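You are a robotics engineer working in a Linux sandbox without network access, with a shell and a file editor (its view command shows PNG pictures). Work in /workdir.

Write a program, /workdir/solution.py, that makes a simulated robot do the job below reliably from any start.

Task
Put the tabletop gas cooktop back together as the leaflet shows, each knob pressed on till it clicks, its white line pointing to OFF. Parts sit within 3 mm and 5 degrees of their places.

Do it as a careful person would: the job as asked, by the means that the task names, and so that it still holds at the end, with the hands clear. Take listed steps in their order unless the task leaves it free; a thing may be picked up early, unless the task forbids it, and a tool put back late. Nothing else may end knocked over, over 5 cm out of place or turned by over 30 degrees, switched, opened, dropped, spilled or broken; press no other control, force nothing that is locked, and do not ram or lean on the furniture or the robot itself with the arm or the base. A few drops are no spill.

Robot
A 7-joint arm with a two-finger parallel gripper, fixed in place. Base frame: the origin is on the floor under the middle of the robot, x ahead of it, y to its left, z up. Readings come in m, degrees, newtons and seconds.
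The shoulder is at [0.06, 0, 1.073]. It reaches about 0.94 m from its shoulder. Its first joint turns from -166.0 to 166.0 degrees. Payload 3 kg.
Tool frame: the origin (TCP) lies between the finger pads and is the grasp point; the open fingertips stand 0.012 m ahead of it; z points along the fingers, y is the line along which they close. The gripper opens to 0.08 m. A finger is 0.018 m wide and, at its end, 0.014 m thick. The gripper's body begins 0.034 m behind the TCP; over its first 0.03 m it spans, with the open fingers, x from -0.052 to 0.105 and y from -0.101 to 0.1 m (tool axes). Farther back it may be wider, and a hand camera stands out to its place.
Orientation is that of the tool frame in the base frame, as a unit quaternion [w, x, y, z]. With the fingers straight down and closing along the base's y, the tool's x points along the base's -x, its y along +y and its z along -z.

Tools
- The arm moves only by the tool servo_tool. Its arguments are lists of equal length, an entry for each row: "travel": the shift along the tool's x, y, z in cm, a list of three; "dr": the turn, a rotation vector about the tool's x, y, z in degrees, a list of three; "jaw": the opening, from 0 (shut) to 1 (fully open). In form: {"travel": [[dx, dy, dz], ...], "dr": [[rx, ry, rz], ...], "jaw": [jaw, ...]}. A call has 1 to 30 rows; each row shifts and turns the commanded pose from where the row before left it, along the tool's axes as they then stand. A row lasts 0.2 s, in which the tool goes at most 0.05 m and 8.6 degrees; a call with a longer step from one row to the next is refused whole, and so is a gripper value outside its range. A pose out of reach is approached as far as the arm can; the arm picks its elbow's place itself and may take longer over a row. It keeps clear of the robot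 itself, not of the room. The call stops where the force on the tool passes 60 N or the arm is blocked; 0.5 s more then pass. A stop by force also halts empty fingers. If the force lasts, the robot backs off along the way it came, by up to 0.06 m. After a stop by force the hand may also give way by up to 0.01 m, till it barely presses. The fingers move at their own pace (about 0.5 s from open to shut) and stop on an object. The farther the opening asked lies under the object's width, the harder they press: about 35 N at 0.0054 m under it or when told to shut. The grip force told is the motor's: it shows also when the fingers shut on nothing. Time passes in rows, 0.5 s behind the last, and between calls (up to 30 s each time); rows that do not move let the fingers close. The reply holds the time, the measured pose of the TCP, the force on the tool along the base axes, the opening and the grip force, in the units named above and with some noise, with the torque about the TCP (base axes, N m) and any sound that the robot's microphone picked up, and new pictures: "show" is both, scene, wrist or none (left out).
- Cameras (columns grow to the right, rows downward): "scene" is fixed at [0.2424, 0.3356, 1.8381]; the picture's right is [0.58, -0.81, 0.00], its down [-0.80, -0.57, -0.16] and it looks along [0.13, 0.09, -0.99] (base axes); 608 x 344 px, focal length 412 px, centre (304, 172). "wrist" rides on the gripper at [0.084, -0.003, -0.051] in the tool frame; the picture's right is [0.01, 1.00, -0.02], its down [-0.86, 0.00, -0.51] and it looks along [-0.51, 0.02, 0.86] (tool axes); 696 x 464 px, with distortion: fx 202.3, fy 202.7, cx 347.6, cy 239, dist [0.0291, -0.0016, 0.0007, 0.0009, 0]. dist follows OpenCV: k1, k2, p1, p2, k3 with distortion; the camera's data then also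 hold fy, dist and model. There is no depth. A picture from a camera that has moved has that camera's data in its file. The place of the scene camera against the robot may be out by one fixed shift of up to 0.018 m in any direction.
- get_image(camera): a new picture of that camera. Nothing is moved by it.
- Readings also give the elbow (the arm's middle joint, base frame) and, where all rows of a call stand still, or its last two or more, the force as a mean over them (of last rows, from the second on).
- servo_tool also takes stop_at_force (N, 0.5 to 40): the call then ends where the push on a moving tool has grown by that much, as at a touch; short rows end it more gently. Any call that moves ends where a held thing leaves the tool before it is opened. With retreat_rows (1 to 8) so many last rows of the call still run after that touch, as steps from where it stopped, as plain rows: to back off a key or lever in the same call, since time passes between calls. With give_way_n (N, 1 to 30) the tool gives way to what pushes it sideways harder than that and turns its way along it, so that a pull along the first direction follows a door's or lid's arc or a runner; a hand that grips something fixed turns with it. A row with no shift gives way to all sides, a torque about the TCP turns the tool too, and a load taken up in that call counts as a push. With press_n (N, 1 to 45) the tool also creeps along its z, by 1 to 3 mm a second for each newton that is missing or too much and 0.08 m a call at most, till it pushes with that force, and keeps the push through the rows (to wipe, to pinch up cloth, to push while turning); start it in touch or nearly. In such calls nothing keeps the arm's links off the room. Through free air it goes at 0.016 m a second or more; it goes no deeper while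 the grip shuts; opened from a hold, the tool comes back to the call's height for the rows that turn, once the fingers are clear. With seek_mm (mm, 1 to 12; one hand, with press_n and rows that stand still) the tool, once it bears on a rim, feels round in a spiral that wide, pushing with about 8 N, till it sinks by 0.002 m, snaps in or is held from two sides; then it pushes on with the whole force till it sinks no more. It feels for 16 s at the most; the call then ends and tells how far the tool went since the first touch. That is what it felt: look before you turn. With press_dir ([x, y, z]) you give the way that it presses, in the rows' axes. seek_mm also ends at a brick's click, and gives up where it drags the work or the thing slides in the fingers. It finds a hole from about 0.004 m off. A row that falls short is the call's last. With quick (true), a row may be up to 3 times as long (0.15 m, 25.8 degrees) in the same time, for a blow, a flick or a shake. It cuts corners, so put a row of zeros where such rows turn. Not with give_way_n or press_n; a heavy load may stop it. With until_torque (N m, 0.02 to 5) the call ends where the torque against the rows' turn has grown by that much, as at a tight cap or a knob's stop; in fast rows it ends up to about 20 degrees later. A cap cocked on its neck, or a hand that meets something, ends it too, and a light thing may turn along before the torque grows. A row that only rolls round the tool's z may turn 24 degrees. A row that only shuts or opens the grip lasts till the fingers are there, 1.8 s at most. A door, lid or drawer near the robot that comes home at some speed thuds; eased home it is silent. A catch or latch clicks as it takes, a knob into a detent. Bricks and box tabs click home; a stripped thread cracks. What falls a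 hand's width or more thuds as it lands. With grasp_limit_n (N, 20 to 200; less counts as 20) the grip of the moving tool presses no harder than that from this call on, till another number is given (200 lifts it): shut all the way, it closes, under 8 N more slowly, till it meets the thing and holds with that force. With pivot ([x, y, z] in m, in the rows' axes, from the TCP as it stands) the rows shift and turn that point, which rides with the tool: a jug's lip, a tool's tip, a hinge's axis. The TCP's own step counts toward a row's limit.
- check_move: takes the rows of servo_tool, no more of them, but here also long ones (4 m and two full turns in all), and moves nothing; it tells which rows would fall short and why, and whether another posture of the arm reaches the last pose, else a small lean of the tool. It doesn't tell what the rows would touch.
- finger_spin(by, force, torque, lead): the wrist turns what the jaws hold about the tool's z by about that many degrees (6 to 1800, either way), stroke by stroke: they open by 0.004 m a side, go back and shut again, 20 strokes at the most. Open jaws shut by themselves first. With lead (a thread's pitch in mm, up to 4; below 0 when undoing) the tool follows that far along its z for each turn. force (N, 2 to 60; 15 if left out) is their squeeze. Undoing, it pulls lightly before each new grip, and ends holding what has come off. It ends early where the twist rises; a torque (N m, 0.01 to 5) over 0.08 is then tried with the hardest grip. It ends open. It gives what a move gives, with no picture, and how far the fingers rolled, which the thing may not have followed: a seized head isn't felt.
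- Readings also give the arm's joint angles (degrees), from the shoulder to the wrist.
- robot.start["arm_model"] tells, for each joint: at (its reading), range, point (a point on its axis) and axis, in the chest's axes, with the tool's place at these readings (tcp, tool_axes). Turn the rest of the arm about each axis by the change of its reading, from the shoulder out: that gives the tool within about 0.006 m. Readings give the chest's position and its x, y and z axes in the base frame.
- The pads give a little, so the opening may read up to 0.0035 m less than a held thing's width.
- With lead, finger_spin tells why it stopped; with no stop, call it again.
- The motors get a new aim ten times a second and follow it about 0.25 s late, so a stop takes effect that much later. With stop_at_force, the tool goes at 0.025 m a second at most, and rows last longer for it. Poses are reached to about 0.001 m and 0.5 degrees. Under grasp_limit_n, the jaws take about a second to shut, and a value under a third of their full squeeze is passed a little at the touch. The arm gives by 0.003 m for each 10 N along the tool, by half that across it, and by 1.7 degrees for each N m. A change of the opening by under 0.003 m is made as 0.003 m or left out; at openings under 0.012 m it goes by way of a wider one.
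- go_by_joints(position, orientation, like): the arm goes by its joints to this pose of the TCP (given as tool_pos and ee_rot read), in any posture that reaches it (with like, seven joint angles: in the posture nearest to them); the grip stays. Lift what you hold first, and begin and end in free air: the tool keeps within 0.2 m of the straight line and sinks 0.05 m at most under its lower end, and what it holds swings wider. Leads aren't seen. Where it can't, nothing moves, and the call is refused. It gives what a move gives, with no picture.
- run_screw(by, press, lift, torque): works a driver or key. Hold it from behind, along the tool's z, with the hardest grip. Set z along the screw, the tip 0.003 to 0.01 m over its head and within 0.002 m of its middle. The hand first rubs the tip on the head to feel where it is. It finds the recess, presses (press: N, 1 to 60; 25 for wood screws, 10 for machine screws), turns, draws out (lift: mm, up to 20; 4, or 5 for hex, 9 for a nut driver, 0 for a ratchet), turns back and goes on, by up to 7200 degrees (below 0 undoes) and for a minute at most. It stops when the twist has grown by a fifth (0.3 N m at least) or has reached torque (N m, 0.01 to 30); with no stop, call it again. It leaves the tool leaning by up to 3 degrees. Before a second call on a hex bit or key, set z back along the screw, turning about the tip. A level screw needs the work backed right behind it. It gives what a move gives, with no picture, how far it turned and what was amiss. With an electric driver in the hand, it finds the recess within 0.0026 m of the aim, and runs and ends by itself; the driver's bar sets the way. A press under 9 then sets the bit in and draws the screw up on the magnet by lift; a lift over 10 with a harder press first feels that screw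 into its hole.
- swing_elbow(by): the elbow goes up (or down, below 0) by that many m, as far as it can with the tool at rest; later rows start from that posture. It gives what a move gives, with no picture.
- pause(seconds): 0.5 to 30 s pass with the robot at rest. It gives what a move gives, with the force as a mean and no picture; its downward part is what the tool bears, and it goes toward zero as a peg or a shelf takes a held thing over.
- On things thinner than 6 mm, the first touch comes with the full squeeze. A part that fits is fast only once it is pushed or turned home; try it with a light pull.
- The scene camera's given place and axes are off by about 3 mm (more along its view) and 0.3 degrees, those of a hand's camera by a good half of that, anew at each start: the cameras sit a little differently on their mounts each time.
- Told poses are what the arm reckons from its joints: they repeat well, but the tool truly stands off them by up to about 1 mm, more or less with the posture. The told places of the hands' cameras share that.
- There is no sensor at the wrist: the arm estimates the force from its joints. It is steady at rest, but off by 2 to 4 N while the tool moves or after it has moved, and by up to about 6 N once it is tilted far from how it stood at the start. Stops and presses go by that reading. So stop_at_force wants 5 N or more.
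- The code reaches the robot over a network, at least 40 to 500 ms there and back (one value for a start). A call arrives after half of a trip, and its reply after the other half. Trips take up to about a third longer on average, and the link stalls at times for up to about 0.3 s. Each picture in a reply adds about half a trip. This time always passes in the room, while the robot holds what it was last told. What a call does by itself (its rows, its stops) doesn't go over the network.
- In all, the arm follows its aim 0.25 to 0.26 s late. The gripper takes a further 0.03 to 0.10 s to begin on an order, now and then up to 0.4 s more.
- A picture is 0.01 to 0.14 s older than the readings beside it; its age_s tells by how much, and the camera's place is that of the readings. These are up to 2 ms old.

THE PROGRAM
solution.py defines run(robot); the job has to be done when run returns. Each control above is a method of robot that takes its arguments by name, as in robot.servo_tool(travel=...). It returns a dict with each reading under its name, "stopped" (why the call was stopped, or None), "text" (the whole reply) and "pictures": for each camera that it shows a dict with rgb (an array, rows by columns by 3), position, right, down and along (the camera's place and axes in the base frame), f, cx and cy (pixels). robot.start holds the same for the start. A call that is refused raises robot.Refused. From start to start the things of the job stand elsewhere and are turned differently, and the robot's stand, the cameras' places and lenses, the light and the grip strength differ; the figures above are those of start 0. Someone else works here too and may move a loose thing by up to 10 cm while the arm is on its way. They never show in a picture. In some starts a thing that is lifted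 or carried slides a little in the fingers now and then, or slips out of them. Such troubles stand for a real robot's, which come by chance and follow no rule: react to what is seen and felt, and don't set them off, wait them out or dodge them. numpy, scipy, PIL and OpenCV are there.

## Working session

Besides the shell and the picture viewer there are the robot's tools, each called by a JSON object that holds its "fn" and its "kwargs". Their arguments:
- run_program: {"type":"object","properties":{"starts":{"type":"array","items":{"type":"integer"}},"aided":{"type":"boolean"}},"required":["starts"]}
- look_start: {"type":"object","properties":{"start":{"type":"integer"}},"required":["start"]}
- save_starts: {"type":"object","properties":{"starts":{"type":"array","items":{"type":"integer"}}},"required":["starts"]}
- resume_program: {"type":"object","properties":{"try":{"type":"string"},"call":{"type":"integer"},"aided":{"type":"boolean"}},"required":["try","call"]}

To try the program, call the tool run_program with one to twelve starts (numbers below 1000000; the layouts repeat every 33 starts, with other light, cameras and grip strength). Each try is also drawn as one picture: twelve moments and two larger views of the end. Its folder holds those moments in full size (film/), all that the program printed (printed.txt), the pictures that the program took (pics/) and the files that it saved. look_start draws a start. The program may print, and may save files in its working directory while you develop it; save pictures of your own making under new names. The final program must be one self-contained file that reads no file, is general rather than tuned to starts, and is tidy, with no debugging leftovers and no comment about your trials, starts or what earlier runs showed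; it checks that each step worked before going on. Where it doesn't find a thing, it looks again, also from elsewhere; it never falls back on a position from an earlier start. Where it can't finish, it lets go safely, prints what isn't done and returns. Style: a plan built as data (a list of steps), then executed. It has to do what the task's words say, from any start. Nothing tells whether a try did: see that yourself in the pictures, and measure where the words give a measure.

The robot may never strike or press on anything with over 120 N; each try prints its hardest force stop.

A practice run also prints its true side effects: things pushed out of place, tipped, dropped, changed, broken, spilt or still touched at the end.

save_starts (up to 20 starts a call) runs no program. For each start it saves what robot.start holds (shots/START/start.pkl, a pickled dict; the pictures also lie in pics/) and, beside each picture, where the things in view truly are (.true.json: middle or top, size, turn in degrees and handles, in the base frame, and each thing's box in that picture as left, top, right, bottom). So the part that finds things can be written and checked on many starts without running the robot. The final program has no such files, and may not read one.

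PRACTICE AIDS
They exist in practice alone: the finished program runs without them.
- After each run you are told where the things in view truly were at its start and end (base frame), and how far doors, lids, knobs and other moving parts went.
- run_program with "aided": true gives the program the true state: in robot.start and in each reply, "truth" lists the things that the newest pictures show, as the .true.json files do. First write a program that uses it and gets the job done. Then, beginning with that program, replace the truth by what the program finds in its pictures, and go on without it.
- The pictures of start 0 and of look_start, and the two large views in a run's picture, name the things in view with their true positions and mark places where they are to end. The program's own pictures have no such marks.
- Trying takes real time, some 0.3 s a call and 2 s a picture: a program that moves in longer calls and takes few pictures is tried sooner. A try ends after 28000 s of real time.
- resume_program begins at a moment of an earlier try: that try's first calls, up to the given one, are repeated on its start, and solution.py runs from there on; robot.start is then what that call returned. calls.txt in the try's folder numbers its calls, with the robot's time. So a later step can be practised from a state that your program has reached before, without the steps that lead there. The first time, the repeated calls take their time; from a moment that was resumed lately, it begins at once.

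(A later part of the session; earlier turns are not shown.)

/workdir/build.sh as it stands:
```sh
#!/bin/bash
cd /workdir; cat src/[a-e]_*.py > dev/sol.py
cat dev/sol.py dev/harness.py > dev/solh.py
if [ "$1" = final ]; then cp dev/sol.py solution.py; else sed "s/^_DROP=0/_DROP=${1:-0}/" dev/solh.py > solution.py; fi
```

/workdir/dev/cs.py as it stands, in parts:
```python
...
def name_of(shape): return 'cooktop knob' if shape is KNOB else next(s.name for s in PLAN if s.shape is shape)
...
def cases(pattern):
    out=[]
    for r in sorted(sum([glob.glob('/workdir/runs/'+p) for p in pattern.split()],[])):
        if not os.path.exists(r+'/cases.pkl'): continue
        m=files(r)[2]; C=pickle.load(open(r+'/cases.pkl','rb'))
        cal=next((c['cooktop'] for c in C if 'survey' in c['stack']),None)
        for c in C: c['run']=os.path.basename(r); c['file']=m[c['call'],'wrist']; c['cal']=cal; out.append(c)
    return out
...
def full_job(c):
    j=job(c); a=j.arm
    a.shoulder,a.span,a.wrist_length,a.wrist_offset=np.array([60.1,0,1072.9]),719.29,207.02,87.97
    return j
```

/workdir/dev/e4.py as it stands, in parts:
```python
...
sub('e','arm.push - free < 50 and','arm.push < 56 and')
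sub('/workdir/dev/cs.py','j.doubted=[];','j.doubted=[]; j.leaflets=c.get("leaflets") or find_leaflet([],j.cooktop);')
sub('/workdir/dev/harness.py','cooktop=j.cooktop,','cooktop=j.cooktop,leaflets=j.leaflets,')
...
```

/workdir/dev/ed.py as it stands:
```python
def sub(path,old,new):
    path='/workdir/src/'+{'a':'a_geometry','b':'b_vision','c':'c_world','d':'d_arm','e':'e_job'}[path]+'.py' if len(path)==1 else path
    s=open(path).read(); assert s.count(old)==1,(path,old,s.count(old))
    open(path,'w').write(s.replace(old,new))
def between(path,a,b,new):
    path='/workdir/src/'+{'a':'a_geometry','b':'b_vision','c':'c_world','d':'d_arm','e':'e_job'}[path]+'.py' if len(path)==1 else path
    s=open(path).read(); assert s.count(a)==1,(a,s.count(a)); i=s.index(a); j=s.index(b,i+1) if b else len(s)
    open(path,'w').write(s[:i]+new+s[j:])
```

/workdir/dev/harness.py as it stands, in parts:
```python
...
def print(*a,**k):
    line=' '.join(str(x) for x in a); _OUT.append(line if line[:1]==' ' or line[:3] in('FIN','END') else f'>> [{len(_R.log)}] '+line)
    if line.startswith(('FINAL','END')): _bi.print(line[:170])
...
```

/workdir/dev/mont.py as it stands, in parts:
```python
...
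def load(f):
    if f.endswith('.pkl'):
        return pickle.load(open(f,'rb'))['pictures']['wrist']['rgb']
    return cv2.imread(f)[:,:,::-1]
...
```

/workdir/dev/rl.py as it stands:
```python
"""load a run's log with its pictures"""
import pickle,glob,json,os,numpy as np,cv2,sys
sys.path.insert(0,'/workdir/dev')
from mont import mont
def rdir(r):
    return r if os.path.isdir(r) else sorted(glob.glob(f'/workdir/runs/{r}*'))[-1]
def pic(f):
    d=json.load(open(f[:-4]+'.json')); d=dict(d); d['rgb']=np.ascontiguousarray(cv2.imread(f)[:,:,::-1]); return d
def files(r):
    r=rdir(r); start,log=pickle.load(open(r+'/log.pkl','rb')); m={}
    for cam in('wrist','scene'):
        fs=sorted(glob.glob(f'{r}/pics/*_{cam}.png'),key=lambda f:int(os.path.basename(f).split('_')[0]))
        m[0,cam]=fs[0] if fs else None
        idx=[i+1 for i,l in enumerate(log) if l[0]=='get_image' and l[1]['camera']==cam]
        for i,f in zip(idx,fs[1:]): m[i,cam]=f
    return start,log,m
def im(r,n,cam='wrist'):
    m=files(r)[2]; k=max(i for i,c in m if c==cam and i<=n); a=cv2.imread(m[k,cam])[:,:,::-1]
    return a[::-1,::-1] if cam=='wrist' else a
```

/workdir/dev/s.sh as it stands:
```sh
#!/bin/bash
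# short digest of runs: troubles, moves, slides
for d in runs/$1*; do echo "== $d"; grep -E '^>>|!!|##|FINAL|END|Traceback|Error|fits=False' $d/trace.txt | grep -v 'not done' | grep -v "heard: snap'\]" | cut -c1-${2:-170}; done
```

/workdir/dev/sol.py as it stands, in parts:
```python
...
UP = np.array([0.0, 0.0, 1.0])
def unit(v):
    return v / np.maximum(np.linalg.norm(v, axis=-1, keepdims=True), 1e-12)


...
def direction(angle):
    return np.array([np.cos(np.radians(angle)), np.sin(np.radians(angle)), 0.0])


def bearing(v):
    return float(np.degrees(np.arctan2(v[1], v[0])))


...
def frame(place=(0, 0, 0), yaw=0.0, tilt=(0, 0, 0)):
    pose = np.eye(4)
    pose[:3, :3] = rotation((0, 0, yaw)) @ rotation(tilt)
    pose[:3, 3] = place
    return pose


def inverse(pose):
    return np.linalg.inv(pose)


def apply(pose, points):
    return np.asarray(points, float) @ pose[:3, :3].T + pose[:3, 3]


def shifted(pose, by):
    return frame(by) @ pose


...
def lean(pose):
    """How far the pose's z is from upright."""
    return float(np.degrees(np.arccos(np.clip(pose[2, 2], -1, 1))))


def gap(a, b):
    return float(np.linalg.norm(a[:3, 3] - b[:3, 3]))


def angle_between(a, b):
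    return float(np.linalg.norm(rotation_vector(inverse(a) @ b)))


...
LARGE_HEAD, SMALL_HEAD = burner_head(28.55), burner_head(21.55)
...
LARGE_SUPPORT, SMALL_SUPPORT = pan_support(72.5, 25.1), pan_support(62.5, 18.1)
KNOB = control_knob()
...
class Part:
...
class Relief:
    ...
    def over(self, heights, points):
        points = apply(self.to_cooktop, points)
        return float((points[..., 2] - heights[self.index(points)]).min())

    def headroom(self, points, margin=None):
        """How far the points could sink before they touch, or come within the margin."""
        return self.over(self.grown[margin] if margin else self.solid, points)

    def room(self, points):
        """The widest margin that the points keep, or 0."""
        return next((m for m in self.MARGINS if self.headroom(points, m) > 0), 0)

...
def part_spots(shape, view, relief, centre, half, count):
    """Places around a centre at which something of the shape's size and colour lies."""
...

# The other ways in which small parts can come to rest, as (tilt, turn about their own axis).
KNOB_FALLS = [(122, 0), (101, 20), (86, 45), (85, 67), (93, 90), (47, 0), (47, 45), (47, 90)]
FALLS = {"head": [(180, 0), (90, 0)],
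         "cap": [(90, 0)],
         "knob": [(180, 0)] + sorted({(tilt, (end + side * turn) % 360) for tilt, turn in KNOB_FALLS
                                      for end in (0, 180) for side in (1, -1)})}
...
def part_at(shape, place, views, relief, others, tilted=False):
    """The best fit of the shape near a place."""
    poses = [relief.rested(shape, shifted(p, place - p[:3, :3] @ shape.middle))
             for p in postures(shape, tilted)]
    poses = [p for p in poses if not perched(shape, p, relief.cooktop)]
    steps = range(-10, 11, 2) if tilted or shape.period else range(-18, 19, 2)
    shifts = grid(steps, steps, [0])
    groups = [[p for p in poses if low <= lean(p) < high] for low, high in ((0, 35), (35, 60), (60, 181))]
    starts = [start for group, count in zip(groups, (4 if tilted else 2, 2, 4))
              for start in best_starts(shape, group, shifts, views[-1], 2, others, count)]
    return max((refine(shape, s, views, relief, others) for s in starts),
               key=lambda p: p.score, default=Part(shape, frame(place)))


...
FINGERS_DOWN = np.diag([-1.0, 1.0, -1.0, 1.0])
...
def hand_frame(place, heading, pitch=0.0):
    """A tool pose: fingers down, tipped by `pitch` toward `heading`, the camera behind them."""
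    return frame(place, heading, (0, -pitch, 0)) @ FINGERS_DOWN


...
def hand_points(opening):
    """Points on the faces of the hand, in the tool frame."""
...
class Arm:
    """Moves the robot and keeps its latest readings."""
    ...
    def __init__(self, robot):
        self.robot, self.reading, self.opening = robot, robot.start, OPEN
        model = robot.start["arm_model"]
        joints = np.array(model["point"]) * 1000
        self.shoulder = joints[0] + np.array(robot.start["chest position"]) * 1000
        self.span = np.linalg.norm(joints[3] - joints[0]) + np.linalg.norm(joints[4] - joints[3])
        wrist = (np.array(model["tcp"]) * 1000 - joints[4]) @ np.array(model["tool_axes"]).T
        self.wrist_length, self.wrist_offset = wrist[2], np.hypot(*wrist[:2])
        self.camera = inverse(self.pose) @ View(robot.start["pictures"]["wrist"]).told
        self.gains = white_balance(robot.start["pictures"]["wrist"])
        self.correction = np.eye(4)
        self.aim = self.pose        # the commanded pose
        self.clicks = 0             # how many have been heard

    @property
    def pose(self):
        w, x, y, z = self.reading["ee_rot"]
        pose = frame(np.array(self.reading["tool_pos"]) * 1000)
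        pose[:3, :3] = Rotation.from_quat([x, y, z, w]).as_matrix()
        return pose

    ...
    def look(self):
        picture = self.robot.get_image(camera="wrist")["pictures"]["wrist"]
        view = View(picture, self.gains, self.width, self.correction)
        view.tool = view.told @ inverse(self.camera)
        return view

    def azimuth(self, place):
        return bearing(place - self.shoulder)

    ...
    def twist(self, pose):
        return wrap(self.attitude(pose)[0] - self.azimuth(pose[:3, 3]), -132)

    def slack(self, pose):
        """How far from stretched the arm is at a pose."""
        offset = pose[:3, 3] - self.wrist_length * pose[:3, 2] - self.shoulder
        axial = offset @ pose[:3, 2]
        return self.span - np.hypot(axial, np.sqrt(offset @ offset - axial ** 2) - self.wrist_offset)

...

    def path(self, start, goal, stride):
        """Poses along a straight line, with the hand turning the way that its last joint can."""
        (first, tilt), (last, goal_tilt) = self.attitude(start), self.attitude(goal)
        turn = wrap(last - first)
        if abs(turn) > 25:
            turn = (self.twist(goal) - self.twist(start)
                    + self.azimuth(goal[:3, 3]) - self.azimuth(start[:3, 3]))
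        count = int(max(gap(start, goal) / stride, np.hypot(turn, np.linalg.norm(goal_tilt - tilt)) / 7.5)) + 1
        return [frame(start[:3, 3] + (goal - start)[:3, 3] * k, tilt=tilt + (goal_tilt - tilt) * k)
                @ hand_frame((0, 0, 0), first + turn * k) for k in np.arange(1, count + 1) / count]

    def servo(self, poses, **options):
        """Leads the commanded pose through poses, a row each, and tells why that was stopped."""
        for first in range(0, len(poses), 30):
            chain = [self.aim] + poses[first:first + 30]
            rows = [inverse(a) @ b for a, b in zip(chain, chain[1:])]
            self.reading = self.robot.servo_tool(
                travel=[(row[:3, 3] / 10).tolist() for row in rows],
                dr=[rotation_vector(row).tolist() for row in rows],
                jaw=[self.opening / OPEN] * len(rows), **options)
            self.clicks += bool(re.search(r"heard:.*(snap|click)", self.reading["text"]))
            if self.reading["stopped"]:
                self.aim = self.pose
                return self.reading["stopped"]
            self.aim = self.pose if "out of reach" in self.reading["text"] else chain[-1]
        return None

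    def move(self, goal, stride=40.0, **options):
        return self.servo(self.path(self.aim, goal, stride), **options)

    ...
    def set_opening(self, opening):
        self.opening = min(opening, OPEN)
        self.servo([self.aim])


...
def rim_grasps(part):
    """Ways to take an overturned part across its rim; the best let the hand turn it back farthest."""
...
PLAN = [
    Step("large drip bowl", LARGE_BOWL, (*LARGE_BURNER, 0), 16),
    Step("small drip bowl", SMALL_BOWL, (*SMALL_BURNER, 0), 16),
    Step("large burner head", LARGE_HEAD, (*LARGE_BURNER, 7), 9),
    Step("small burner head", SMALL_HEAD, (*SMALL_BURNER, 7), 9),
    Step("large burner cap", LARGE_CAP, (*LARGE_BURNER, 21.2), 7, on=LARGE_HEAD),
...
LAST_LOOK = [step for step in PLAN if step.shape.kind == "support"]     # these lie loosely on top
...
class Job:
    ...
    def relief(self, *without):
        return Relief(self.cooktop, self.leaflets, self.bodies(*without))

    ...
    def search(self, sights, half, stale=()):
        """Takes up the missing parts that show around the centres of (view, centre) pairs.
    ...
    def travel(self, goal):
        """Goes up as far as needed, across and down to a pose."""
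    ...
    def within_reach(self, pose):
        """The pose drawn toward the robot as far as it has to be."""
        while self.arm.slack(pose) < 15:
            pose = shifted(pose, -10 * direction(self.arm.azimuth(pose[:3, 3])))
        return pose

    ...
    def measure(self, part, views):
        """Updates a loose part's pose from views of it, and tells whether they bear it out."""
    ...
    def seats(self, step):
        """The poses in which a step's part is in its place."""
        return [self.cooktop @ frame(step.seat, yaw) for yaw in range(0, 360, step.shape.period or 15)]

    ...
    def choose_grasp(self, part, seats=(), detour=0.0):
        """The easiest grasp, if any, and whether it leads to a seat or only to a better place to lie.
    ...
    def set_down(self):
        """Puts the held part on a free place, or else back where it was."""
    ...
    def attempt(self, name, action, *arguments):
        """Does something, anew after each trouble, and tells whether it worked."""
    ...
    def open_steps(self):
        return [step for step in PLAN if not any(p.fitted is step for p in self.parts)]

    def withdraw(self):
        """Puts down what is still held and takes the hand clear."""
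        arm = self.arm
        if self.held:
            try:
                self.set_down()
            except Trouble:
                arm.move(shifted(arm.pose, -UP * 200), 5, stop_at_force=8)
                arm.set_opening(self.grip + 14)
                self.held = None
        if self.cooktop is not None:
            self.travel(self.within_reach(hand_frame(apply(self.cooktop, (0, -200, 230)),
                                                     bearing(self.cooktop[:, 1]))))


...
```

```bash
cd /workdir && cat > dev/t30.py <<'E'
import pickle,glob,sys
sys.path.insert(0,'dev')
from sol import *
np.set_printoptions(precision=1,suppress=True,linewidth=170)
sh=np.array([60.1,0,1072.9]); L1,L2,wl,wo=326.6,392.7,207,88
def bend(pose):
    out=direction(bearing(pose[:3,3]-sh)); z=pose[:3,2]
    w=pose[:3,3]-wl*z-wo*unit(out-z*(out@z))-sh
    D=np.linalg.norm(w)
    a=np.arcsin(w[2]/D)-np.arccos(min(1,(L2**2+D**2-L1**2)/(2*L2*D)))
    return np.degrees(a-np.arctan2(z[2],z@out))-12.1
R=[]
for d in sorted(glob.glob('runs/04*/log.pkl')):
    st,log=pickle.load(open(d,'rb'))
    for n,kw,o in log:
        if 'joint angles' in o and 'ee_rot' in o:
            w,x,y,z=o['ee_rot']; p=frame(np.array(o['tool_pos'])*1000); p[:3,:3]=Rotation.from_quat([x,y,z,w]).as_matrix()
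            R.append([bend(p),*o['joint angles']])
R=np.array(R); print(len(R),R.min(0),R.max(0))
for lo in range(-45,40,5):
    m=(R[:,0]>=lo)&(R[:,0]<lo+5)
    if m.any(): print(lo,m.sum(),np.percentile(R[m,6]-R[m,0],[0,5,50,95,100]))
E
python dev/t30.py
```

```text
5407 [ -67.6 -125.6  -69.8  -75.5   38.4 -164.   -33.2 -191. ] [105.4 134.6  98.4 150.7 157.6 107.7 121.1 118.2]
-45 21 [ 6.8  7.3  7.6 60.6 60.6]
-40 60 [ 2.1  2.2  5.6 87.5 89.3]
-35 49 [ 0.   0.1  2.  84.2 86.5]
-30 30 [-0.6 -0.6 -0.3 75.1 85.3]
-25 14 [-2.7 -2.6 -0.2 26.1 68.8]
-20 27 [-2.2 -1.6 -0.1 67.3 68.2]
-15 36 [-0.3 -0.2  0.9 77.2 79.1]
-10 12 [-0.1 -0.1  0.1  4.4  7.7]
-5 41 [-0.   0.1  3.1 17.1 66.8]
0 39 [-0.   0.1  1.4 18.7 64.5]
5 78 [-0.2  0.1  1.3 12.2 19.1]
10 176 [-0.1  0.1  0.8 15.4 23.4]
15 238 [-0.1  0.   0.8 13.6 49.2]
20 271 [-0.2 -0.   0.7 12.9 56.8]
25 449 [-0.1 -0.   1.  36.4 57.2]
30 572 [-0.2 -0.   0.5  9.5 43.1]
35 690 [-0.2 -0.1  0.8  9.1 42.5]
```

```bash
cd /workdir && for s in 218 239; do dev/s.sh 046_start$s 150 | head -50; done
```

```text
== runs/046_start218
  [37 t=89 cpu=0.1] check_hold w=2.2 score 0.90 d=[-1.1  0.5 -1.8] r=[ 0.8  0.  -0. ] ERR [-0.7  0.1  1.2] tilt 0.9/1 at [-315.8 -133.4  -23.9] yaw 46
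      [53] !!MOVED small drip bowl [0.556, 0.082, 0.753] 0 -> [0.556, 0.089, 0.753] 0
      [54] !!MOVED small drip bowl [0.556, 0.089, 0.753] 0 -> [0.55, 0.144, 0.753] 0
>> [55] small drip bowl: it has been moved
      [94] !!DROP large burner head 8/12 [('[-54. -42.  13.]', 13)]
>> [94] large burner head: the arm was stopped: injected drop
      [136] !!DROP small burner head 8/10 [('[ 76. -23.  13.]', 25)]
>> [136] small burner head: the arm was stopped: injected drop
      [176] !!DROP large burner cap 4/8 [('[-137.  -58.    8.]', 0)]
>> [176] large burner cap: the arm was stopped: injected drop
      [243] !!DROP large pan support 10/15 [('[-193.   98.   11.]', 33)]
>> [243] large pan support: the arm was stopped: injected drop
>> [247] large pan support: it isn't where it was seen
>> [253] large pan support: it isn't where it was seen
>> [259] large pan support: it isn't where it was seen
>> [265] large pan support: it isn't where it was seen
>> [271] large pan support: it isn't where it was seen
>> [277] large pan support: it isn't where it was seen
>> [283] large pan support: it isn't where it was seen
>> [289] large pan support: it isn't where it was seen
>> [295] large pan support: it isn't where it was seen
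>> [301] large pan support: it isn't where it was seen
>> [307] large pan support: it isn't where it was seen
FINAL BAD 0.6/-0 1.2/-0 0.6/-0 0.2/-0 1.4/0 0.2/0 111.0/-15/t33/y32 231.4/-50/y19 377.2/-53/y-46 398.4/-53/y-52 clicks 0
END cpu 467 calls 310 t 793 fmax 5
== runs/046_start239
      [34] !!DROP large drip bowl 7/9 [('[-144.   -2.   20.]', 10)]
>> [34] large drip bowl: the arm was stopped: injected drop
>> [45] large drip bowl: it has been moved
      [82] !!DROP small drip bowl 0/12 [('[ 380. -157.  -41.]', 0)]
>> [82] small drip bowl: the arm was stopped: injected drop
      [121] !!DROP large burner head 2/9 [('[  -8. -139.  -27.]', 53)]
>> [121] large burner head: the arm was stopped: injected drop
>> [129] large burner head: it isn't where it was seen
>> [137] large burner head: it isn't where it was seen
>> [145] large burner head: it isn't where it was seen
>> [155] large burner head: it isn't where it was seen
>> [164] large burner head: it isn't where it was seen
>> [172] large burner head: it isn't where it was seen
>> [181] large burner head: it isn't where it was seen
>> [191] large burner head: it isn't where it was seen
>> [201] large burner head: it isn't where it was seen
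>> [210] large burner head: it isn't where it was seen
>> [218] large burner head: it isn't where it was seen
FINAL BAD 1.2/0 1.9/0 194.8/-44/t53 199.4/-57 228.1/-71 278.9/-71 218.9/-50/y0 225.1/-50/y11 373.6/-52/y87 421.9/-52/y-136 clicks 0
END cpu 427 calls 221 t 637 fmax 5
```

```bash
cd /workdir && cat >> dev/t30.py <<'E'
for d in sorted(glob.glob('runs/0[2-4]*/log.pkl')):
    st,log=pickle.load(open(d,'rb')); R=[]
    for i,(n,kw,o) in enumerate(log):
        if 'joint angles' in o and 'ee_rot' in o:
            w,x,y,z=o['ee_rot']; p=frame(np.array(o['tool_pos'])*1000); p[:3,:3]=Rotation.from_quat([x,y,z,w]).as_matrix()
            R.append([i+1,bend(p),*o['joint angles'],o['elbow'][2]])
    R=np.array(R)
    if not len(R): continue
    k=R[:,1].argmin(); e=R[:,-1].argmin(); f=np.flatnonzero(np.abs(R[:,6])>75)
    if R[k,1]<-20 or R[e,-1]<1.1 or len(f): print(d[5:-8],'min bend',R[k,[0,1,7]],'min elbow',R[e,0],R[e,-1],'j5>75:',len(f),R[f[:1],0],R[f[-1:],0],np.abs(R[:,6]).max())
E
python dev/t30.py | tail -n +19
```

```text
020_start12 min bend [221.  -28.  -27.4] min elbow 211.0 1.032 j5>75: 0 [] [] 62.0
020_start15 min bend [222.   -8.6   0.3] min elbow 211.0 1.094 j5>75: 0 [] [] 70.3
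021_start19 min bend [10.   0.1  1.8] min elbow 207.0 1.089 j5>75: 0 [] [] 31.8
021_start21 min bend [10.  -0.5  8.7] min elbow 216.0 1.0651 j5>75: 0 [] [] 57.6
022_start2 min bend [ 46.  -34.4  26.2] min elbow 40.0 1.1401 j5>75: 5 [45.] [49.] 134.9
023_start2 min bend [ 94.  -57.2  49.4] min elbow 78.0 1.077 j5>75: 71 [24.] [122.] 162.2
024_start2 min bend [ 75.  -57.6  52.7] min elbow 104.0 1.087 j5>75: 77 [24.] [120.] 158.9
025_start2 min bend [ 84.  -53.4  45.4] min elbow 116.0 1.0659 j5>75: 83 [26.] [177.] 164.0
026_start2 min bend [ 35.  -55.4  52.5] min elbow 82.0 1.0817 j5>75: 92 [24.] [143.] 163.6
027_start2 min bend [ 35.  -56.9  45.2] min elbow 65.0 1.049 j5>75: 109 [24.] [174.] 164.2
027_start7 min bend [ 30.  -67.4  48. ] min elbow 81.0 1.0229 j5>75: 85 [24.] [144.] 164.1
028_start2 min bend [198.  -56.1  44.6] min elbow 195.0 1.0789 j5>75: 170 [69.] [483.] 163.8
028_start7 min bend [ 83.  -64.8  49.2] min elbow 88.0 1.1941 j5>75: 20 [72.] [93.] 164.2
029_start2 min bend [ 72.  -54.4  33.9] min elbow 443.0 1.083 j5>75: 254 [68.] [496.] 161.5
029_start7 min bend [203.  -65.6  59.9] min elbow 331.0 1.0821 j5>75: 183 [71.] [427.] 162.2
030_start3 min bend [ 74.  -67.3  48.5] min elbow 121.0 1.0801 j5>75: 65 [70.] [177.] 164.3
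030_start8 min bend [184.  -45.3  58.1] min elbow 215.0 1.0829 j5>75: 57 [71.] [207.] 148.4
031_start67 min bend [10.   8.2 17.5] min elbow 266.0 1.098 j5>75: 0 [] [] 49.7
031_start70 min bend [ 94.  -52.4  28.7] min elbow 321.0 1.0911 j5>75: 339 [89.] [895.] 149.1
031_start74 min bend [103.    9.4  11. ] min elbow 305.0 1.033 j5>75: 0 [] [] 49.3
031_start76 min bend [386.  -43.4  32.4] min elbow 192.0 1.0648 j5>75: 25 [278.] [397.] 161.1
031_start78 min bend [361.  -30.5 -32.5] min elbow 352.0 1.0848 j5>75: 0 [] [] 60.3
032_start72 min bend [197.  -46.2  36.1] min elbow 256.0 1.0739 j5>75: 25 [192.] [405.] 134.9
032_start76 min bend [181.  -35.7 -32.7] min elbow 279.0 1.087 j5>75: 0 [] [] 57.7
032_start80 min bend [240.  -55.1  38. ] min elbow 249.0 1.0918 j5>75: 33 [236.] [319.] 158.7
036_start100 min bend [10.   7.9 15.8] min elbow 199.0 1.0961 j5>75: 0 [] [] 46.4
036_start107 min bend [75.   9.3 11.2] min elbow 240.0 1.0239 j5>75: 0 [] [] 62.1
036_start109 min bend [72.  10.2 10.2] min elbow 163.0 1.0693 j5>75: 0 [] [] 53.6
043_start105 min bend [283.   -1.3  -0.2] min elbow 210.0 1.092 j5>75: 0 [] [] 55.3
043_start166 min bend [10.   9.2 13.9] min elbow 196.0 1.0941 j5>75: 0 [] [] 34.1
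043_start237 min bend [256.   -2.2  -2.1] min elbow 189.0 1.0862 j5>75: 0 [] [] 46.4
043_start251 min bend [34.  -3.7 29.1] min elbow 203.0 1.121 j5>75: 1 [34.] [34.] 87.9
045_start144 min bend [292.  -29.2 -29.8] min elbow 282.0 1.0769 j5>75: 0 [] [] 43.5
045_start243 min bend [293.  -29.6 -30. ] min elbow 284.0 1.0793 j5>75: 0 [] [] 51.1
045_start270 min bend [309.   -4.   -0.9] min elbow 180.0 1.0918 j5>75: 0 [] [] 65.6
045_start276 min bend [273.  -28.6 -28.9] min elbow 264.0 1.078 j5>75: 0 [] [] 38.8
045_start285 min bend [185.  -26.5 -23.9] min elbow 233.0 1.145 j5>75: 2 [213.] [215.] 107.7
046_start135 min bend [158.  -61.2  41.9] min elbow 310.0 1.1099 j5>75: 15 [153.] [170.] 144.3
046_start151 min bend [728.  -40.7 -33. ] min elbow 327.0 1.09 j5>75: 6 [333.] [339.] 106.4
046_start206 min bend [298.    5.9  14.7] min elbow 299.0 1.0349 j5>75: 0 [] [] 49.3
046_start247 min bend [190.  -57.6  37.5] min elbow 276.0 1.075 j5>75: 70 [185.] [398.] 163.9
046_start285 min bend [490.  -67.6  51.6] min elbow 489.0 0.982 j5>75: 77 [357.] [541.] 164.0
```

```bash
cd /workdir && python - <<'E'
import sys; sys.path.insert(0,'dev')
from ed import *
sub('d','''        self.span = np.linalg.norm(joints[3] - joints[0]) + np.linalg.norm(joints[4] - joints[3])
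''','''        self.upper_arm, self.forearm = np.linalg.norm(joints[[0, 4]] - joints[3], axis=1)
        self.crook = np.arccos(unit(joints[4] - joints[3]) @ unit(np.array(model["axis"][4])))
''')
sub('d','''        self.clicks = 0             # how many have been heard
''','''        self.clicks = 0             # how many have been heard
        self.least_bend = -90.0     # the forearm may roll over to let the wrist bend farther
''')
between('d','    def slack(','    def path(','''    def wrist(self, pose):
        """Where the middle of the wrist is at a pose, from the shoulder."""
        offset = pose[:3, 3] - self.wrist_length * pose[:3, 2] - self.shoulder
        return offset - self.wrist_offset * unit(offset - pose[:3, 2] * (offset @ pose[:3, 2]))

    def slack(self, pose):
        """How far from stretched the arm is at a pose."""
        return self.upper_arm + self.forearm - np.linalg.norm(self.wrist(pose))

    def bend(self, pose):
        """How far the fingers point under the forearm's axis at a pose, with the elbow up."""
        wrist, out = self.wrist(pose), direction(self.azimuth(pose[:3, 3]))
        span = np.linalg.norm(wrist)
        droop = np.arccos(min(1.0, (self.forearm ** 2 + span ** 2 - self.upper_arm ** 2) / 2 / self.forearm / span))
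        return np.degrees(np.arcsin(wrist[2] / span) - droop - self.crook - np.arctan2(pose[2, 2], pose[:3, 2] @ out))

    def reaches(self, pose, slack=3.0):
        return (self.slack(pose) > slack and self.TWISTS[0] < self.twist(pose) < self.TWISTS[1]
                and self.bend(pose) > self.least_bend)

''')
sub('d','''            if self.reading["stopped"]:
                self.aim = self.pose
                return self.reading["stopped"]
            self.aim = self.pose if "out of reach" in self.reading["text"] else chain[-1]
        return None
''','''            if "joint 6 at its end" in self.reading["text"]:
                self.least_bend = -24.0
            if self.reading["stopped"] or "out of reach" in self.reading["text"]:
                self.aim = self.pose
                return self.reading["stopped"]
            self.aim = chain[-1]
        return None
''')
between('e','    def withdraw(',None,'''    def empty_hand(self):
        if self.held:
            self.set_down()

    def withdraw(self):
        """Puts down what is still held, if need be right under the hand, and takes the hand clear."""
        arm = self.arm
        if not self.attempt("putting it down", self.empty_hand):
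            arm.move(shifted(arm.pose, -UP * 200), 5, stop_at_force=8)
            arm.set_opening(self.grip + 14)
            self.held = None
        if self.cooktop is not None:
            self.travel(self.within_reach(hand_frame(apply(self.cooktop, (0, -200, 230)),
                                                     bearing(self.cooktop[:, 1]))))


def run(robot):
    job = Job(robot)
    try:
        if job.attempt("finding the cooktop", job.prepare):
            for step in PLAN + LAST_LOOK:
                if not job.attempt(step.name, job.ensure, step):
                    break
    finally:
        job.attempt("withdrawing", job.withdraw)
        for step in job.open_steps():
            print(f"not done: {step.name}")
''')
sub('dev/cs.py','a.shoulder,a.span,a.wrist_length,a.wrist_offset=np.array([60.1,0,1072.9]),719.29,207.02,87.97','a.shoulder,a.upper_arm,a.forearm,a.wrist_length,a.wrist_offset,a.crook,a.least_bend=np.array([60.1,0,1072.9]),326.6,392.69,207.02,87.97,np.radians(12.1),-90')
E
./build.sh; cat dev/t12.py | head -30; cd dev; python - <<'E'
from cs import *
import pickle
st,log=pickle.load(open('../runs/046_start151/log.pkl','rb'))
class R: start=pickle.load(open(sorted(glob.glob('../shots/*/start.pkl'))[0],'rb'))
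a=Arm(R); print(a.upper_arm,a.forearm,np.degrees(a.crook),a.bend(a.pose),R.start['joint angles'],a.slack(a.pose))
for i in (100,200,300,690,698,700):
    if 'ee_rot' in log[i][2]:
        a.reading=log[i][2]; print(a.bend(a.pose),a.reading['joint angles'][5],a.slack(a.pose))
ims=[]
for r,lo in (('046_start218',243),('046_start239',121)):
    C=[c for c in cases(r) if c['call']>lo][:8]
    print([(c['call'],c['stack'][:2]) for c in C])
    ims.append(np.hstack([pic(c['file'])['rgb'][::-1,::-1] for c in (C[0],C[2])]))
cv2.imwrite('/tmp/a.png',np.vstack(ims)[...,::-1])
E
```

```text
from cs import *
def crop(c,name,gain,size=300,R=45):
    j=job(c); v=j.arm.look(); raw=pic(c['file'])['rgb'].astype(float)
    T=[t for t in c['truth'] if name in t['name']]; t=max(T,key=lambda t:t['tilt']); p=np.array(t['centre'])*1000
    cen=v.project(p); s=size/(2*R/v.pixel_size(p)*1.15)
    M=np.array([[s,0,size/2-cen[0]*s],[0,s,size/2-cen[1]*s]])
    return cv2.warpAffine(np.clip(raw*gain,0,255).astype(np.uint8),M,(size,size),flags=cv2.INTER_CUBIC)[::-1,::-1]
if __name__=='__main__':
    L=[('026_start2',45,'large burner cap',3),('026_start2',67,'large burner cap',3),('026_start2',69,'large burner cap',3),('026_start2',23,'large burner cap',3),('026_start2',91,'large burner head',1),
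    ('026_start2',138,'knob',2),('026_start2',140,'knob',2),('023_start2',131,'knob',2),('023_start2',136,'knob',2),('025_start2',152,'knob',2)]
    ims=[crop(next(c for c in cases(r) if c['call']==n),name,g,R=30 if name=='knob' else 45) for r,n,name,g in L]
    cv2.imwrite('/tmp/a.png',np.vstack([np.hstack(ims[:5]),np.hstack(ims[5:])])[:,:,::-1])
326.5833124946833 392.7331027555482 12.122725362355887 65.49050684531842 [61.4, -33.9, 31.4, 142.5, 18.2, 68.3, 81.4] 335.98584579584633
53.41879461100686 54.5 72.69204241746422
5.5788164823161654 7.1 301.3009527705701
8.42953185060523 8.9 316.9115281021565
-35.74193052112807 -31.3 384.7569833977068
-38.37763907279097 -33.0 375.3617885702097
[(247, ['look_at', 'locate']), (249, ['survey', 'locate']), (251, ['survey', 'locate']), (253, ['survey', 'locate']), (255, ['survey', 'locate']), (257, ['survey', 'locate']), (259, ['survey', 'locate']), (261, ['survey', 'locate'])]
[(125, ['look_at', 'locate']), (127, ['look_at', 'locate']), (129, ['look_at', 'locate']), (131, ['survey', 'locate']), (133, ['survey', 'locate']), (135, ['survey', 'locate']), (137, ['look_at', 'locate']), (139, ['survey', 'locate'])]
```

View /tmp/a.png

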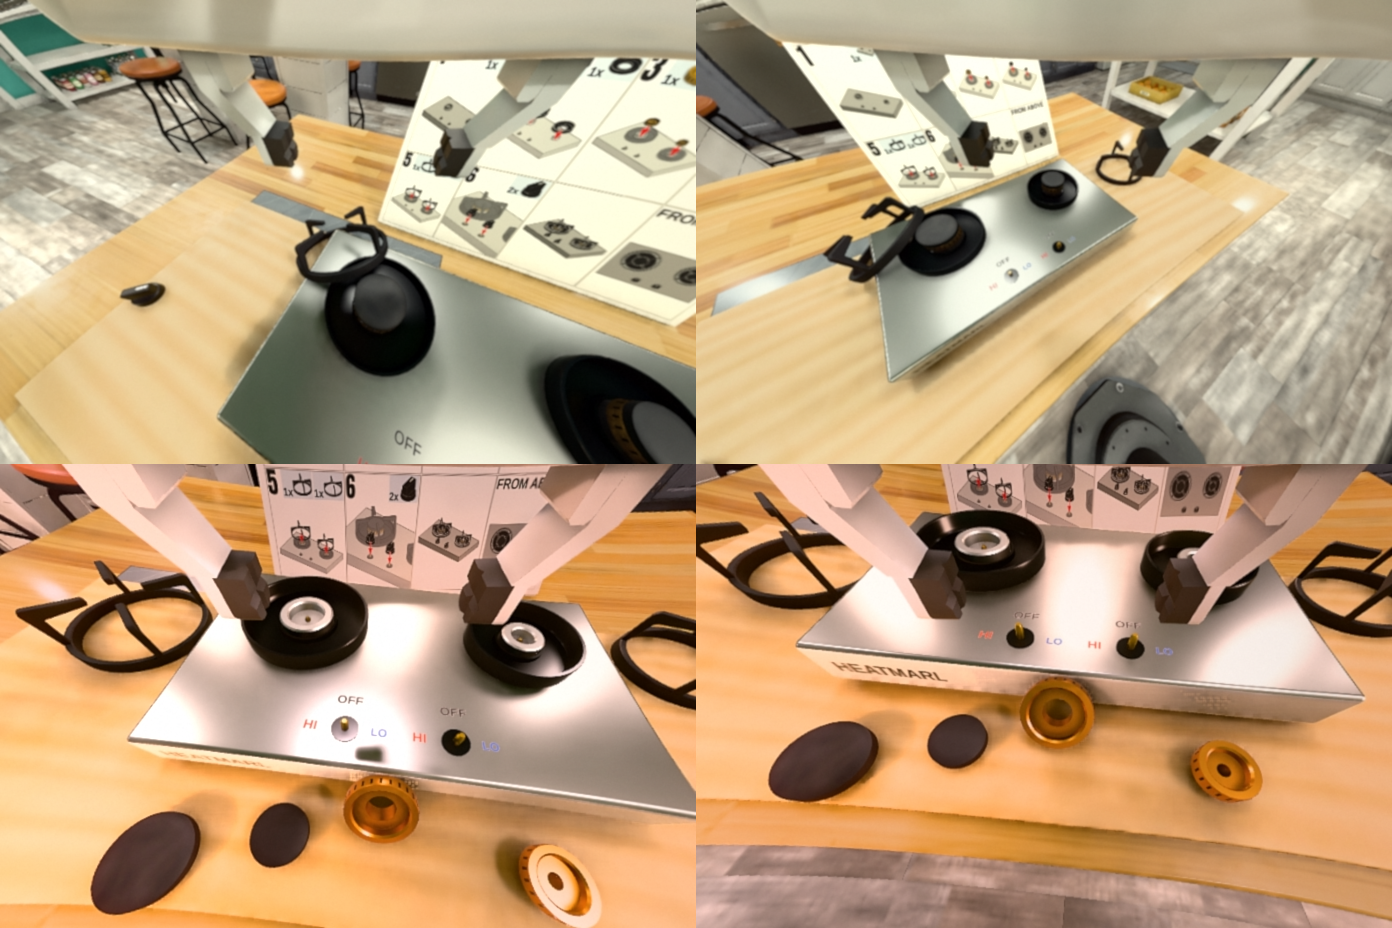

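```bash
cd /workdir && python - <<'E'
import sys; sys.path.insert(0,'dev')
from ed import *
sub('c','''FALLS = {"head": [(180, 0), (90, 0)],
         "cap": [(90, 0)],
''','''FALLS = {"head": [(180, 0), (90, 0), (52, 0)],
         "cap": [(90, 0), (52, 0)],
         "bowl": [(35, 0)],
         "support": [(35, turn) for turn in range(0, 90, 15)],
''')
sub('c','''# The other ways in which small parts can''','''# The other ways in which parts can''')
sub('c','''((0, 35), (35, 60), (60, 181))''','''((0, 30), (30, 60), (60, 181))''')
E
./build.sh; cd dev; cat > t31.py <<'E'
from t12 import *
import time
for r,n,S_ in (('046_start218',247,LARGE_SUPPORT),('046_start218',249,LARGE_SUPPORT),('046_start218',251,LARGE_SUPPORT),('046_start218',257,LARGE_SUPPORT),('046_start218',259,LARGE_SUPPORT),('046_start239',125,LARGE_HEAD),('046_start239',127,LARGE_HEAD),('046_start239',129,LARGE_HEAD),('046_start239',133,LARGE_HEAD)):
    c=next(c for c in cases(r) if c['call']==n); j=full_job(c); v=j.arm.look()
    j.parts=[p for p in j.parts if p.shape is not S_]; old=list(j.parts)
    t=max((t for t in c['truth'] if t['name']==name_of(S_)),key=lambda t:t['tilt']); tp=np.array(t['centre'])*1000; t0=time.time()
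    j.search([(v,tp+(30,-30,0))],(130,130))
    new=[p for p in j.parts if p not in old and p.shape is S_]
    print(r,n,'true',apply(inverse(j.cooktop),tp).round(),t['tilt'],[(apply(inverse(j.cooktop)@p.pose,S_.middle).round(),round(lean(p.pose)),round(p.score,2)) for p in new],round(time.time()-t0),[apply(inverse(j.cooktop),s).round() for s in part_spots(S_,v,j.relief(*new),tp,(130,130),4)])
    for p in new:
        g,f=j.choose_grasp(p,j.seats(next(s for s in PLAN if s.shape is S_)),8); print('    ',g and (g.cost,lean(p.pose@g.tool@FINGERS_DOWN)),f)
E
python t31.py
```

```text
046_start218 247 true [-193.   98.   11.] 33 [(array([-193.,   97.,   11.]), 33, 0.9)] 6 [array([-155.,   63.,    0.]), array([-188.,   95.,    0.]), array([-108.,   20.,    0.]), array([-83., 180., -50.])]
     (2.0, 28.231178520466205) True
046_start218 249 true [-193.   98.   11.] 33 [] 24 [array([-108.,   38.,    0.]), array([-153.,   60.,    0.]), array([-95., 125., -50.]), array([ 10., -12.,   0.])]
046_start218 251 true [-193.   98.   11.] 33 [] 23 [array([-118.,   30.,    0.]), array([-208.,  155.,  -50.]), array([-140.,   50.,    0.]), array([-170.,   95.,    0.])]
046_start218 257 true [-193.   98.   11.] 33 [] 22 [array([-115.,   33.,    0.]), array([-148.,   55.,    0.]), array([-128.,   55.,    0.]), array([-135.,  120.,  -50.])]
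046_start218 259 true [-193.   98.   11.] 33 [] 22 [array([-108.,   38.,    0.]), array([-180.,  143.,  -50.]), array([-80., -30.,   0.]), array([-193.,   13.,    0.])]
046_start239 125 true [  -8. -139.  -27.] 53 [(array([  -9., -138.,  -26.]), 53, 0.82)] 3 [array([  -6., -137.,  -50.]), array([-109.,  -20.,    0.]), array([ 96., -15.,   0.]), array([ 111., -167.,  -50.])]
     (0.75, 42.569419199960706) True
046_start239 127 true [  -8. -139.  -27.] 53 [(array([  -8., -148.,  -22.]), 97, 0.51)] 2 [array([  -4., -132.,  -50.]), array([ 119., -170.,  -50.]), array([-109.,  -22.,    0.]), array([-74., -15.,   0.])]
     (np.float64(18.369923802867564), 19.999999999999975) False
046_start239 129 true [  -8. -139.  -27.] 53 [] 2 [array([ 119., -167.,  -50.]), array([  -9., -125.,  -50.]), array([-74., -22.,   0.]), array([-141., -220.,  -50.])]
046_start239 133 true [  -8. -139.  -27.] 53 [(array([  -8., -138.,  -28.]), 52, 0.75)] 2 [array([ -11., -137.,  -50.]), array([ 119., -175.,  -50.]), array([-94., -20.,   0.]), array([111., -12.,   0.])]
     (0.75, 42.19259703148761) True
```

```bash
cd /workdir && dev/s.sh 046_start285 170 | tail -42
```

```text
>> [104] large burner head: the arm was stopped: injected drop
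      [144] !!DROP small burner head 8/10 [('[ 82. -11.  26.]', 0)]
>> [144] small burner head: the arm was stopped: injected drop
      [182] !!DROP large burner cap 6/10 [('[-41. -52.   6.]', 0)]
>> [182] large burner cap: the arm was stopped: injected drop
      [291] !!DROP cooktop knob 19/21 [('[-72. -82.  11.]', 0), ('[ 467. -162.  -43.]', 15)]
>> [291] left knob: the arm was stopped: injected drop
  [297 t=445 cpu=0.9] choose_grasp w=32 cost 1.0 fits=False at [ 0.  0. 25.] twist 83 tilt 0 slack 236
  [317 t=476 cpu=0.9] choose_grasp w=32 cost 1.0 fits=False at [ 0.  0. 25.] twist -3 tilt 0 slack 344
      [348] !!DROP cooktop knob 5/13 [('[  49. -204.  -39.]', 122), ('[ 467. -162.  -43.]', 15)]
>> [348] left knob: the arm was stopped: injected drop
  [356 t=546 cpu=0.2] choose_grasp w=35 cost 16.9 fits=False at [ 6.9  0.1 -1.4] twist 187 tilt 48 slack 399
      [361] ## servo_tool {'stop_at_force': 9} ['out of reach, approached as far as the arm can: row 3 (row 3: joint 5 at its end (1 is at the shoulder); short by 0.004 m
>> [361] left knob: the fingers didn't get down to it
  [367 t=571 cpu=0.2] choose_grasp w=35 cost 16.8 fits=False at [ 6.9  0.2 -1.4] twist 186 tilt 48 slack 398
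      [372] ## servo_tool {'stop_at_force': 9} ['out of reach, approached as far as the arm can: row 6 (row 6: joint 5 at its end (1 is at the shoulder); short by 0.003 m
>> [372] left knob: the fingers didn't get down to it
  [414 t=659 cpu=0.2] choose_grasp w=35 cost 16.7 fits=False at [ 6.9  0.1 -1.4] twist 187 tilt 48 slack 399
      [419] ## servo_tool {'stop_at_force': 9} ['out of reach, approached as far as the arm can: row 5 (row 5: joint 5 at its end (1 is at the shoulder); short by 0.004 m
>> [419] right knob: the fingers didn't get down to it
>> [434] right knob: it isn't where it was seen
  [444 t=817 cpu=0.2] choose_grasp w=35 cost 21.6 fits=False at [ 6.7 -0.2 -2.1] twist 7 tilt 30 slack 410
>> [447] right knob: something has come in the way
  [453 t=831 cpu=0.2] choose_grasp w=35 cost 21.9 fits=False at [ 6.6 -0.2 -2.1] twist 7 tilt 30 slack 410
>> [456] right knob: something has come in the way
  [462 t=847 cpu=0.2] choose_grasp w=35 cost 21.7 fits=False at [ 6.7 -0.1 -2.1] twist 6 tilt 30 slack 410
>> [465] right knob: something has come in the way
>> [475] right knob: it isn't where it was seen
  [485 t=942 cpu=0.2] choose_grasp w=35 cost 16.5 fits=False at [ 6.9 -0.1 -1.3] twist 187 tilt 48 slack 400
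      [489] ## servo_tool {'stop_at_force': 12} ['out of reach, approached as far as the arm can: row 1 (row 1: joint 2, 5 at its end (1 is at the shoulder); short by 0.0
      [490] ## servo_tool {'stop_at_force': 12} ['out of reach, approached as far as the arm can: row 1 (row 1: joint 2, 5 at its end (1 is at the shoulder); short by 0.0
      [491] ## servo_tool {'stop_at_force': 12} ['out of reach, approached as far as the arm can: row 1 (row 1: joint 2, 5 at its end (1 is at the shoulder); short by 0.0
>> [491] right knob: the arm didn't get to its aim
  [497 t=966 cpu=0.2] choose_grasp w=35 cost 21.3 fits=False at [ 6.7 -0.1 -2. ] twist 7 tilt 30 slack 410
>> [500] right knob: something has come in the way
  [506 t=981 cpu=0.2] choose_grasp w=35 cost 31.8 fits=False at [ 4.9  0.1 -2.2] twist 7 tilt 10 slack 382
>> [509] right knob: something has come in the way
>> [522] right knob: it isn't where it was seen
>> [530] right knob: it isn't where it was seen
>> [542] right knob: it isn't where it was seen
FINAL BAD 1.2/-2 1.1/-2 0.3/-2 0.4/-2 0.3/-1 0.6/-1 0.3/-2/y-0 0.4/-2/y-0 0.3/-2/y-0 89.9/-2/y-0 clicks 1
END cpu 746 calls 545 t 1203 fmax 42
```

```bash
cd /workdir && grep -E '^\s+\[(43[4-9]|44[0-9]|45[0-6]) ' runs/046_start285/trace.txt | cut -c1-200; cd dev; python - <<'E'
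from cs import *
C=[c for c in cases('046_start285') if 440<=c['call']<=447]
print([(c['call'],c['stack'][:2]) for c in C])
c=C[-1]; j=full_job(c); part=[p for p in j.parts if not p.fitted][0]
views=[job(x).arm.look() for x in C[-3:]]
j.arm.least_bend=-24
g,f=j.choose_grasp(part); planned=part.pose
print(g.cost,j.arm.twist(planned@g.tool),lean(planned@g.tool@FINGERS_DOWN),j.arm.bend(planned@g.tool),j.relief(part).room(apply(planned@g.tool,hand_points(g.opening))))
j.measure(part,views); print(gap(planned,part.pose),angle_between(planned,part.pose))
for g in rim_grasps(Part(KNOB,planned)):
    t=planned@g.tool
    if abs(j.arm.twist(t)-7)<3 and abs(lean(t@FINGERS_DOWN)-30)<1:
        r=j.relief(part); print(j.arm.bend(t),r.room(apply(t,hand_points(g.opening))),r.headroom(apply(t,hand_points(g.opening))),r.over(r.core,apply(part.pose@g.tool,hand_points(g.opening))))
E
```

```text
  [434 t=770 cpu=3.0] measure cooktop knob False 0.47 at [182.7  84.4  18.9] yaw 98 lean 116.2 ERR [282.2 -80.7  -0.4] tilt 116.2/0 dyaw 98.4
  [440 t=781 cpu=31.0] survey leaflet at [ -1.2 195.6 -58. ] yaw -0 lean 0.0
  [442 t=814 cpu=0.0] measure cooktop knob True 0.96 at [  47.7 -192.1  -31.4] yaw -80 lean 122.0 ERR [ 1.3 -0.6  0.2] tilt 122.0/122 dyaw 178.7
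  [444 t=817 cpu=0.1] measure cooktop knob True 0.96 at [  47.5 -192.   -31.4] yaw -81 lean 121.1 ERR [ 1.3 -0.5  0.3] tilt 121.1/122 dyaw 177.8
  [444 t=817 cpu=0.2] choose_grasp w=35 cost 21.6 fits=False at [ 6.7 -0.2 -2.1] twist 7 tilt 30 slack 410
  [447 t=821 cpu=0.1] measure cooktop knob True 0.83 at [  47.5 -192.1  -31.6] yaw 101 lean 121.6 ERR [ 1.2 -0.4  0. ] tilt 121.6/122 dyaw -0.3
  [451 t=828 cpu=0.1] measure cooktop knob True 0.95 at [  47.6 -192.1  -31.8] yaw -81 lean 122.4 ERR [ 1.3 -0.4 -0.4] tilt 122.4/122 dyaw 178.4
  [453 t=831 cpu=0.1] measure cooktop knob True 0.95 at [  47.5 -192.   -32.2] yaw -83 lean 121.7 ERR [ 1.4 -0.4 -0.6] tilt 121.7/122 dyaw 176.3
  [453 t=831 cpu=0.2] choose_grasp w=35 cost 21.9 fits=False at [ 6.6 -0.2 -2.1] twist 7 tilt 30 slack 410
  [456 t=835 cpu=3.2] measure cooktop knob True 0.78 at [  47.4 -192.1  -31.8] yaw 99 lean 121.6 ERR [ 1.2 -0.3 -0.2] tilt 121.6/122 dyaw -1.9
[(440, ['survey', 'locate']), (442, ['look_at', 'locate']), (444, ['look_at', 'locate']), (447, ['pick', 'install'])]
26.570959416823616 6.62549537444508 19.999999999999975 -22.14216460360015 8
0.1479192872326802 179.0353320724001
-39.34962580658128 8 10.304923918692566 -111.01231389347322
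54.479520085845415 0 -9.071930576428826 -135.76598528391003
```

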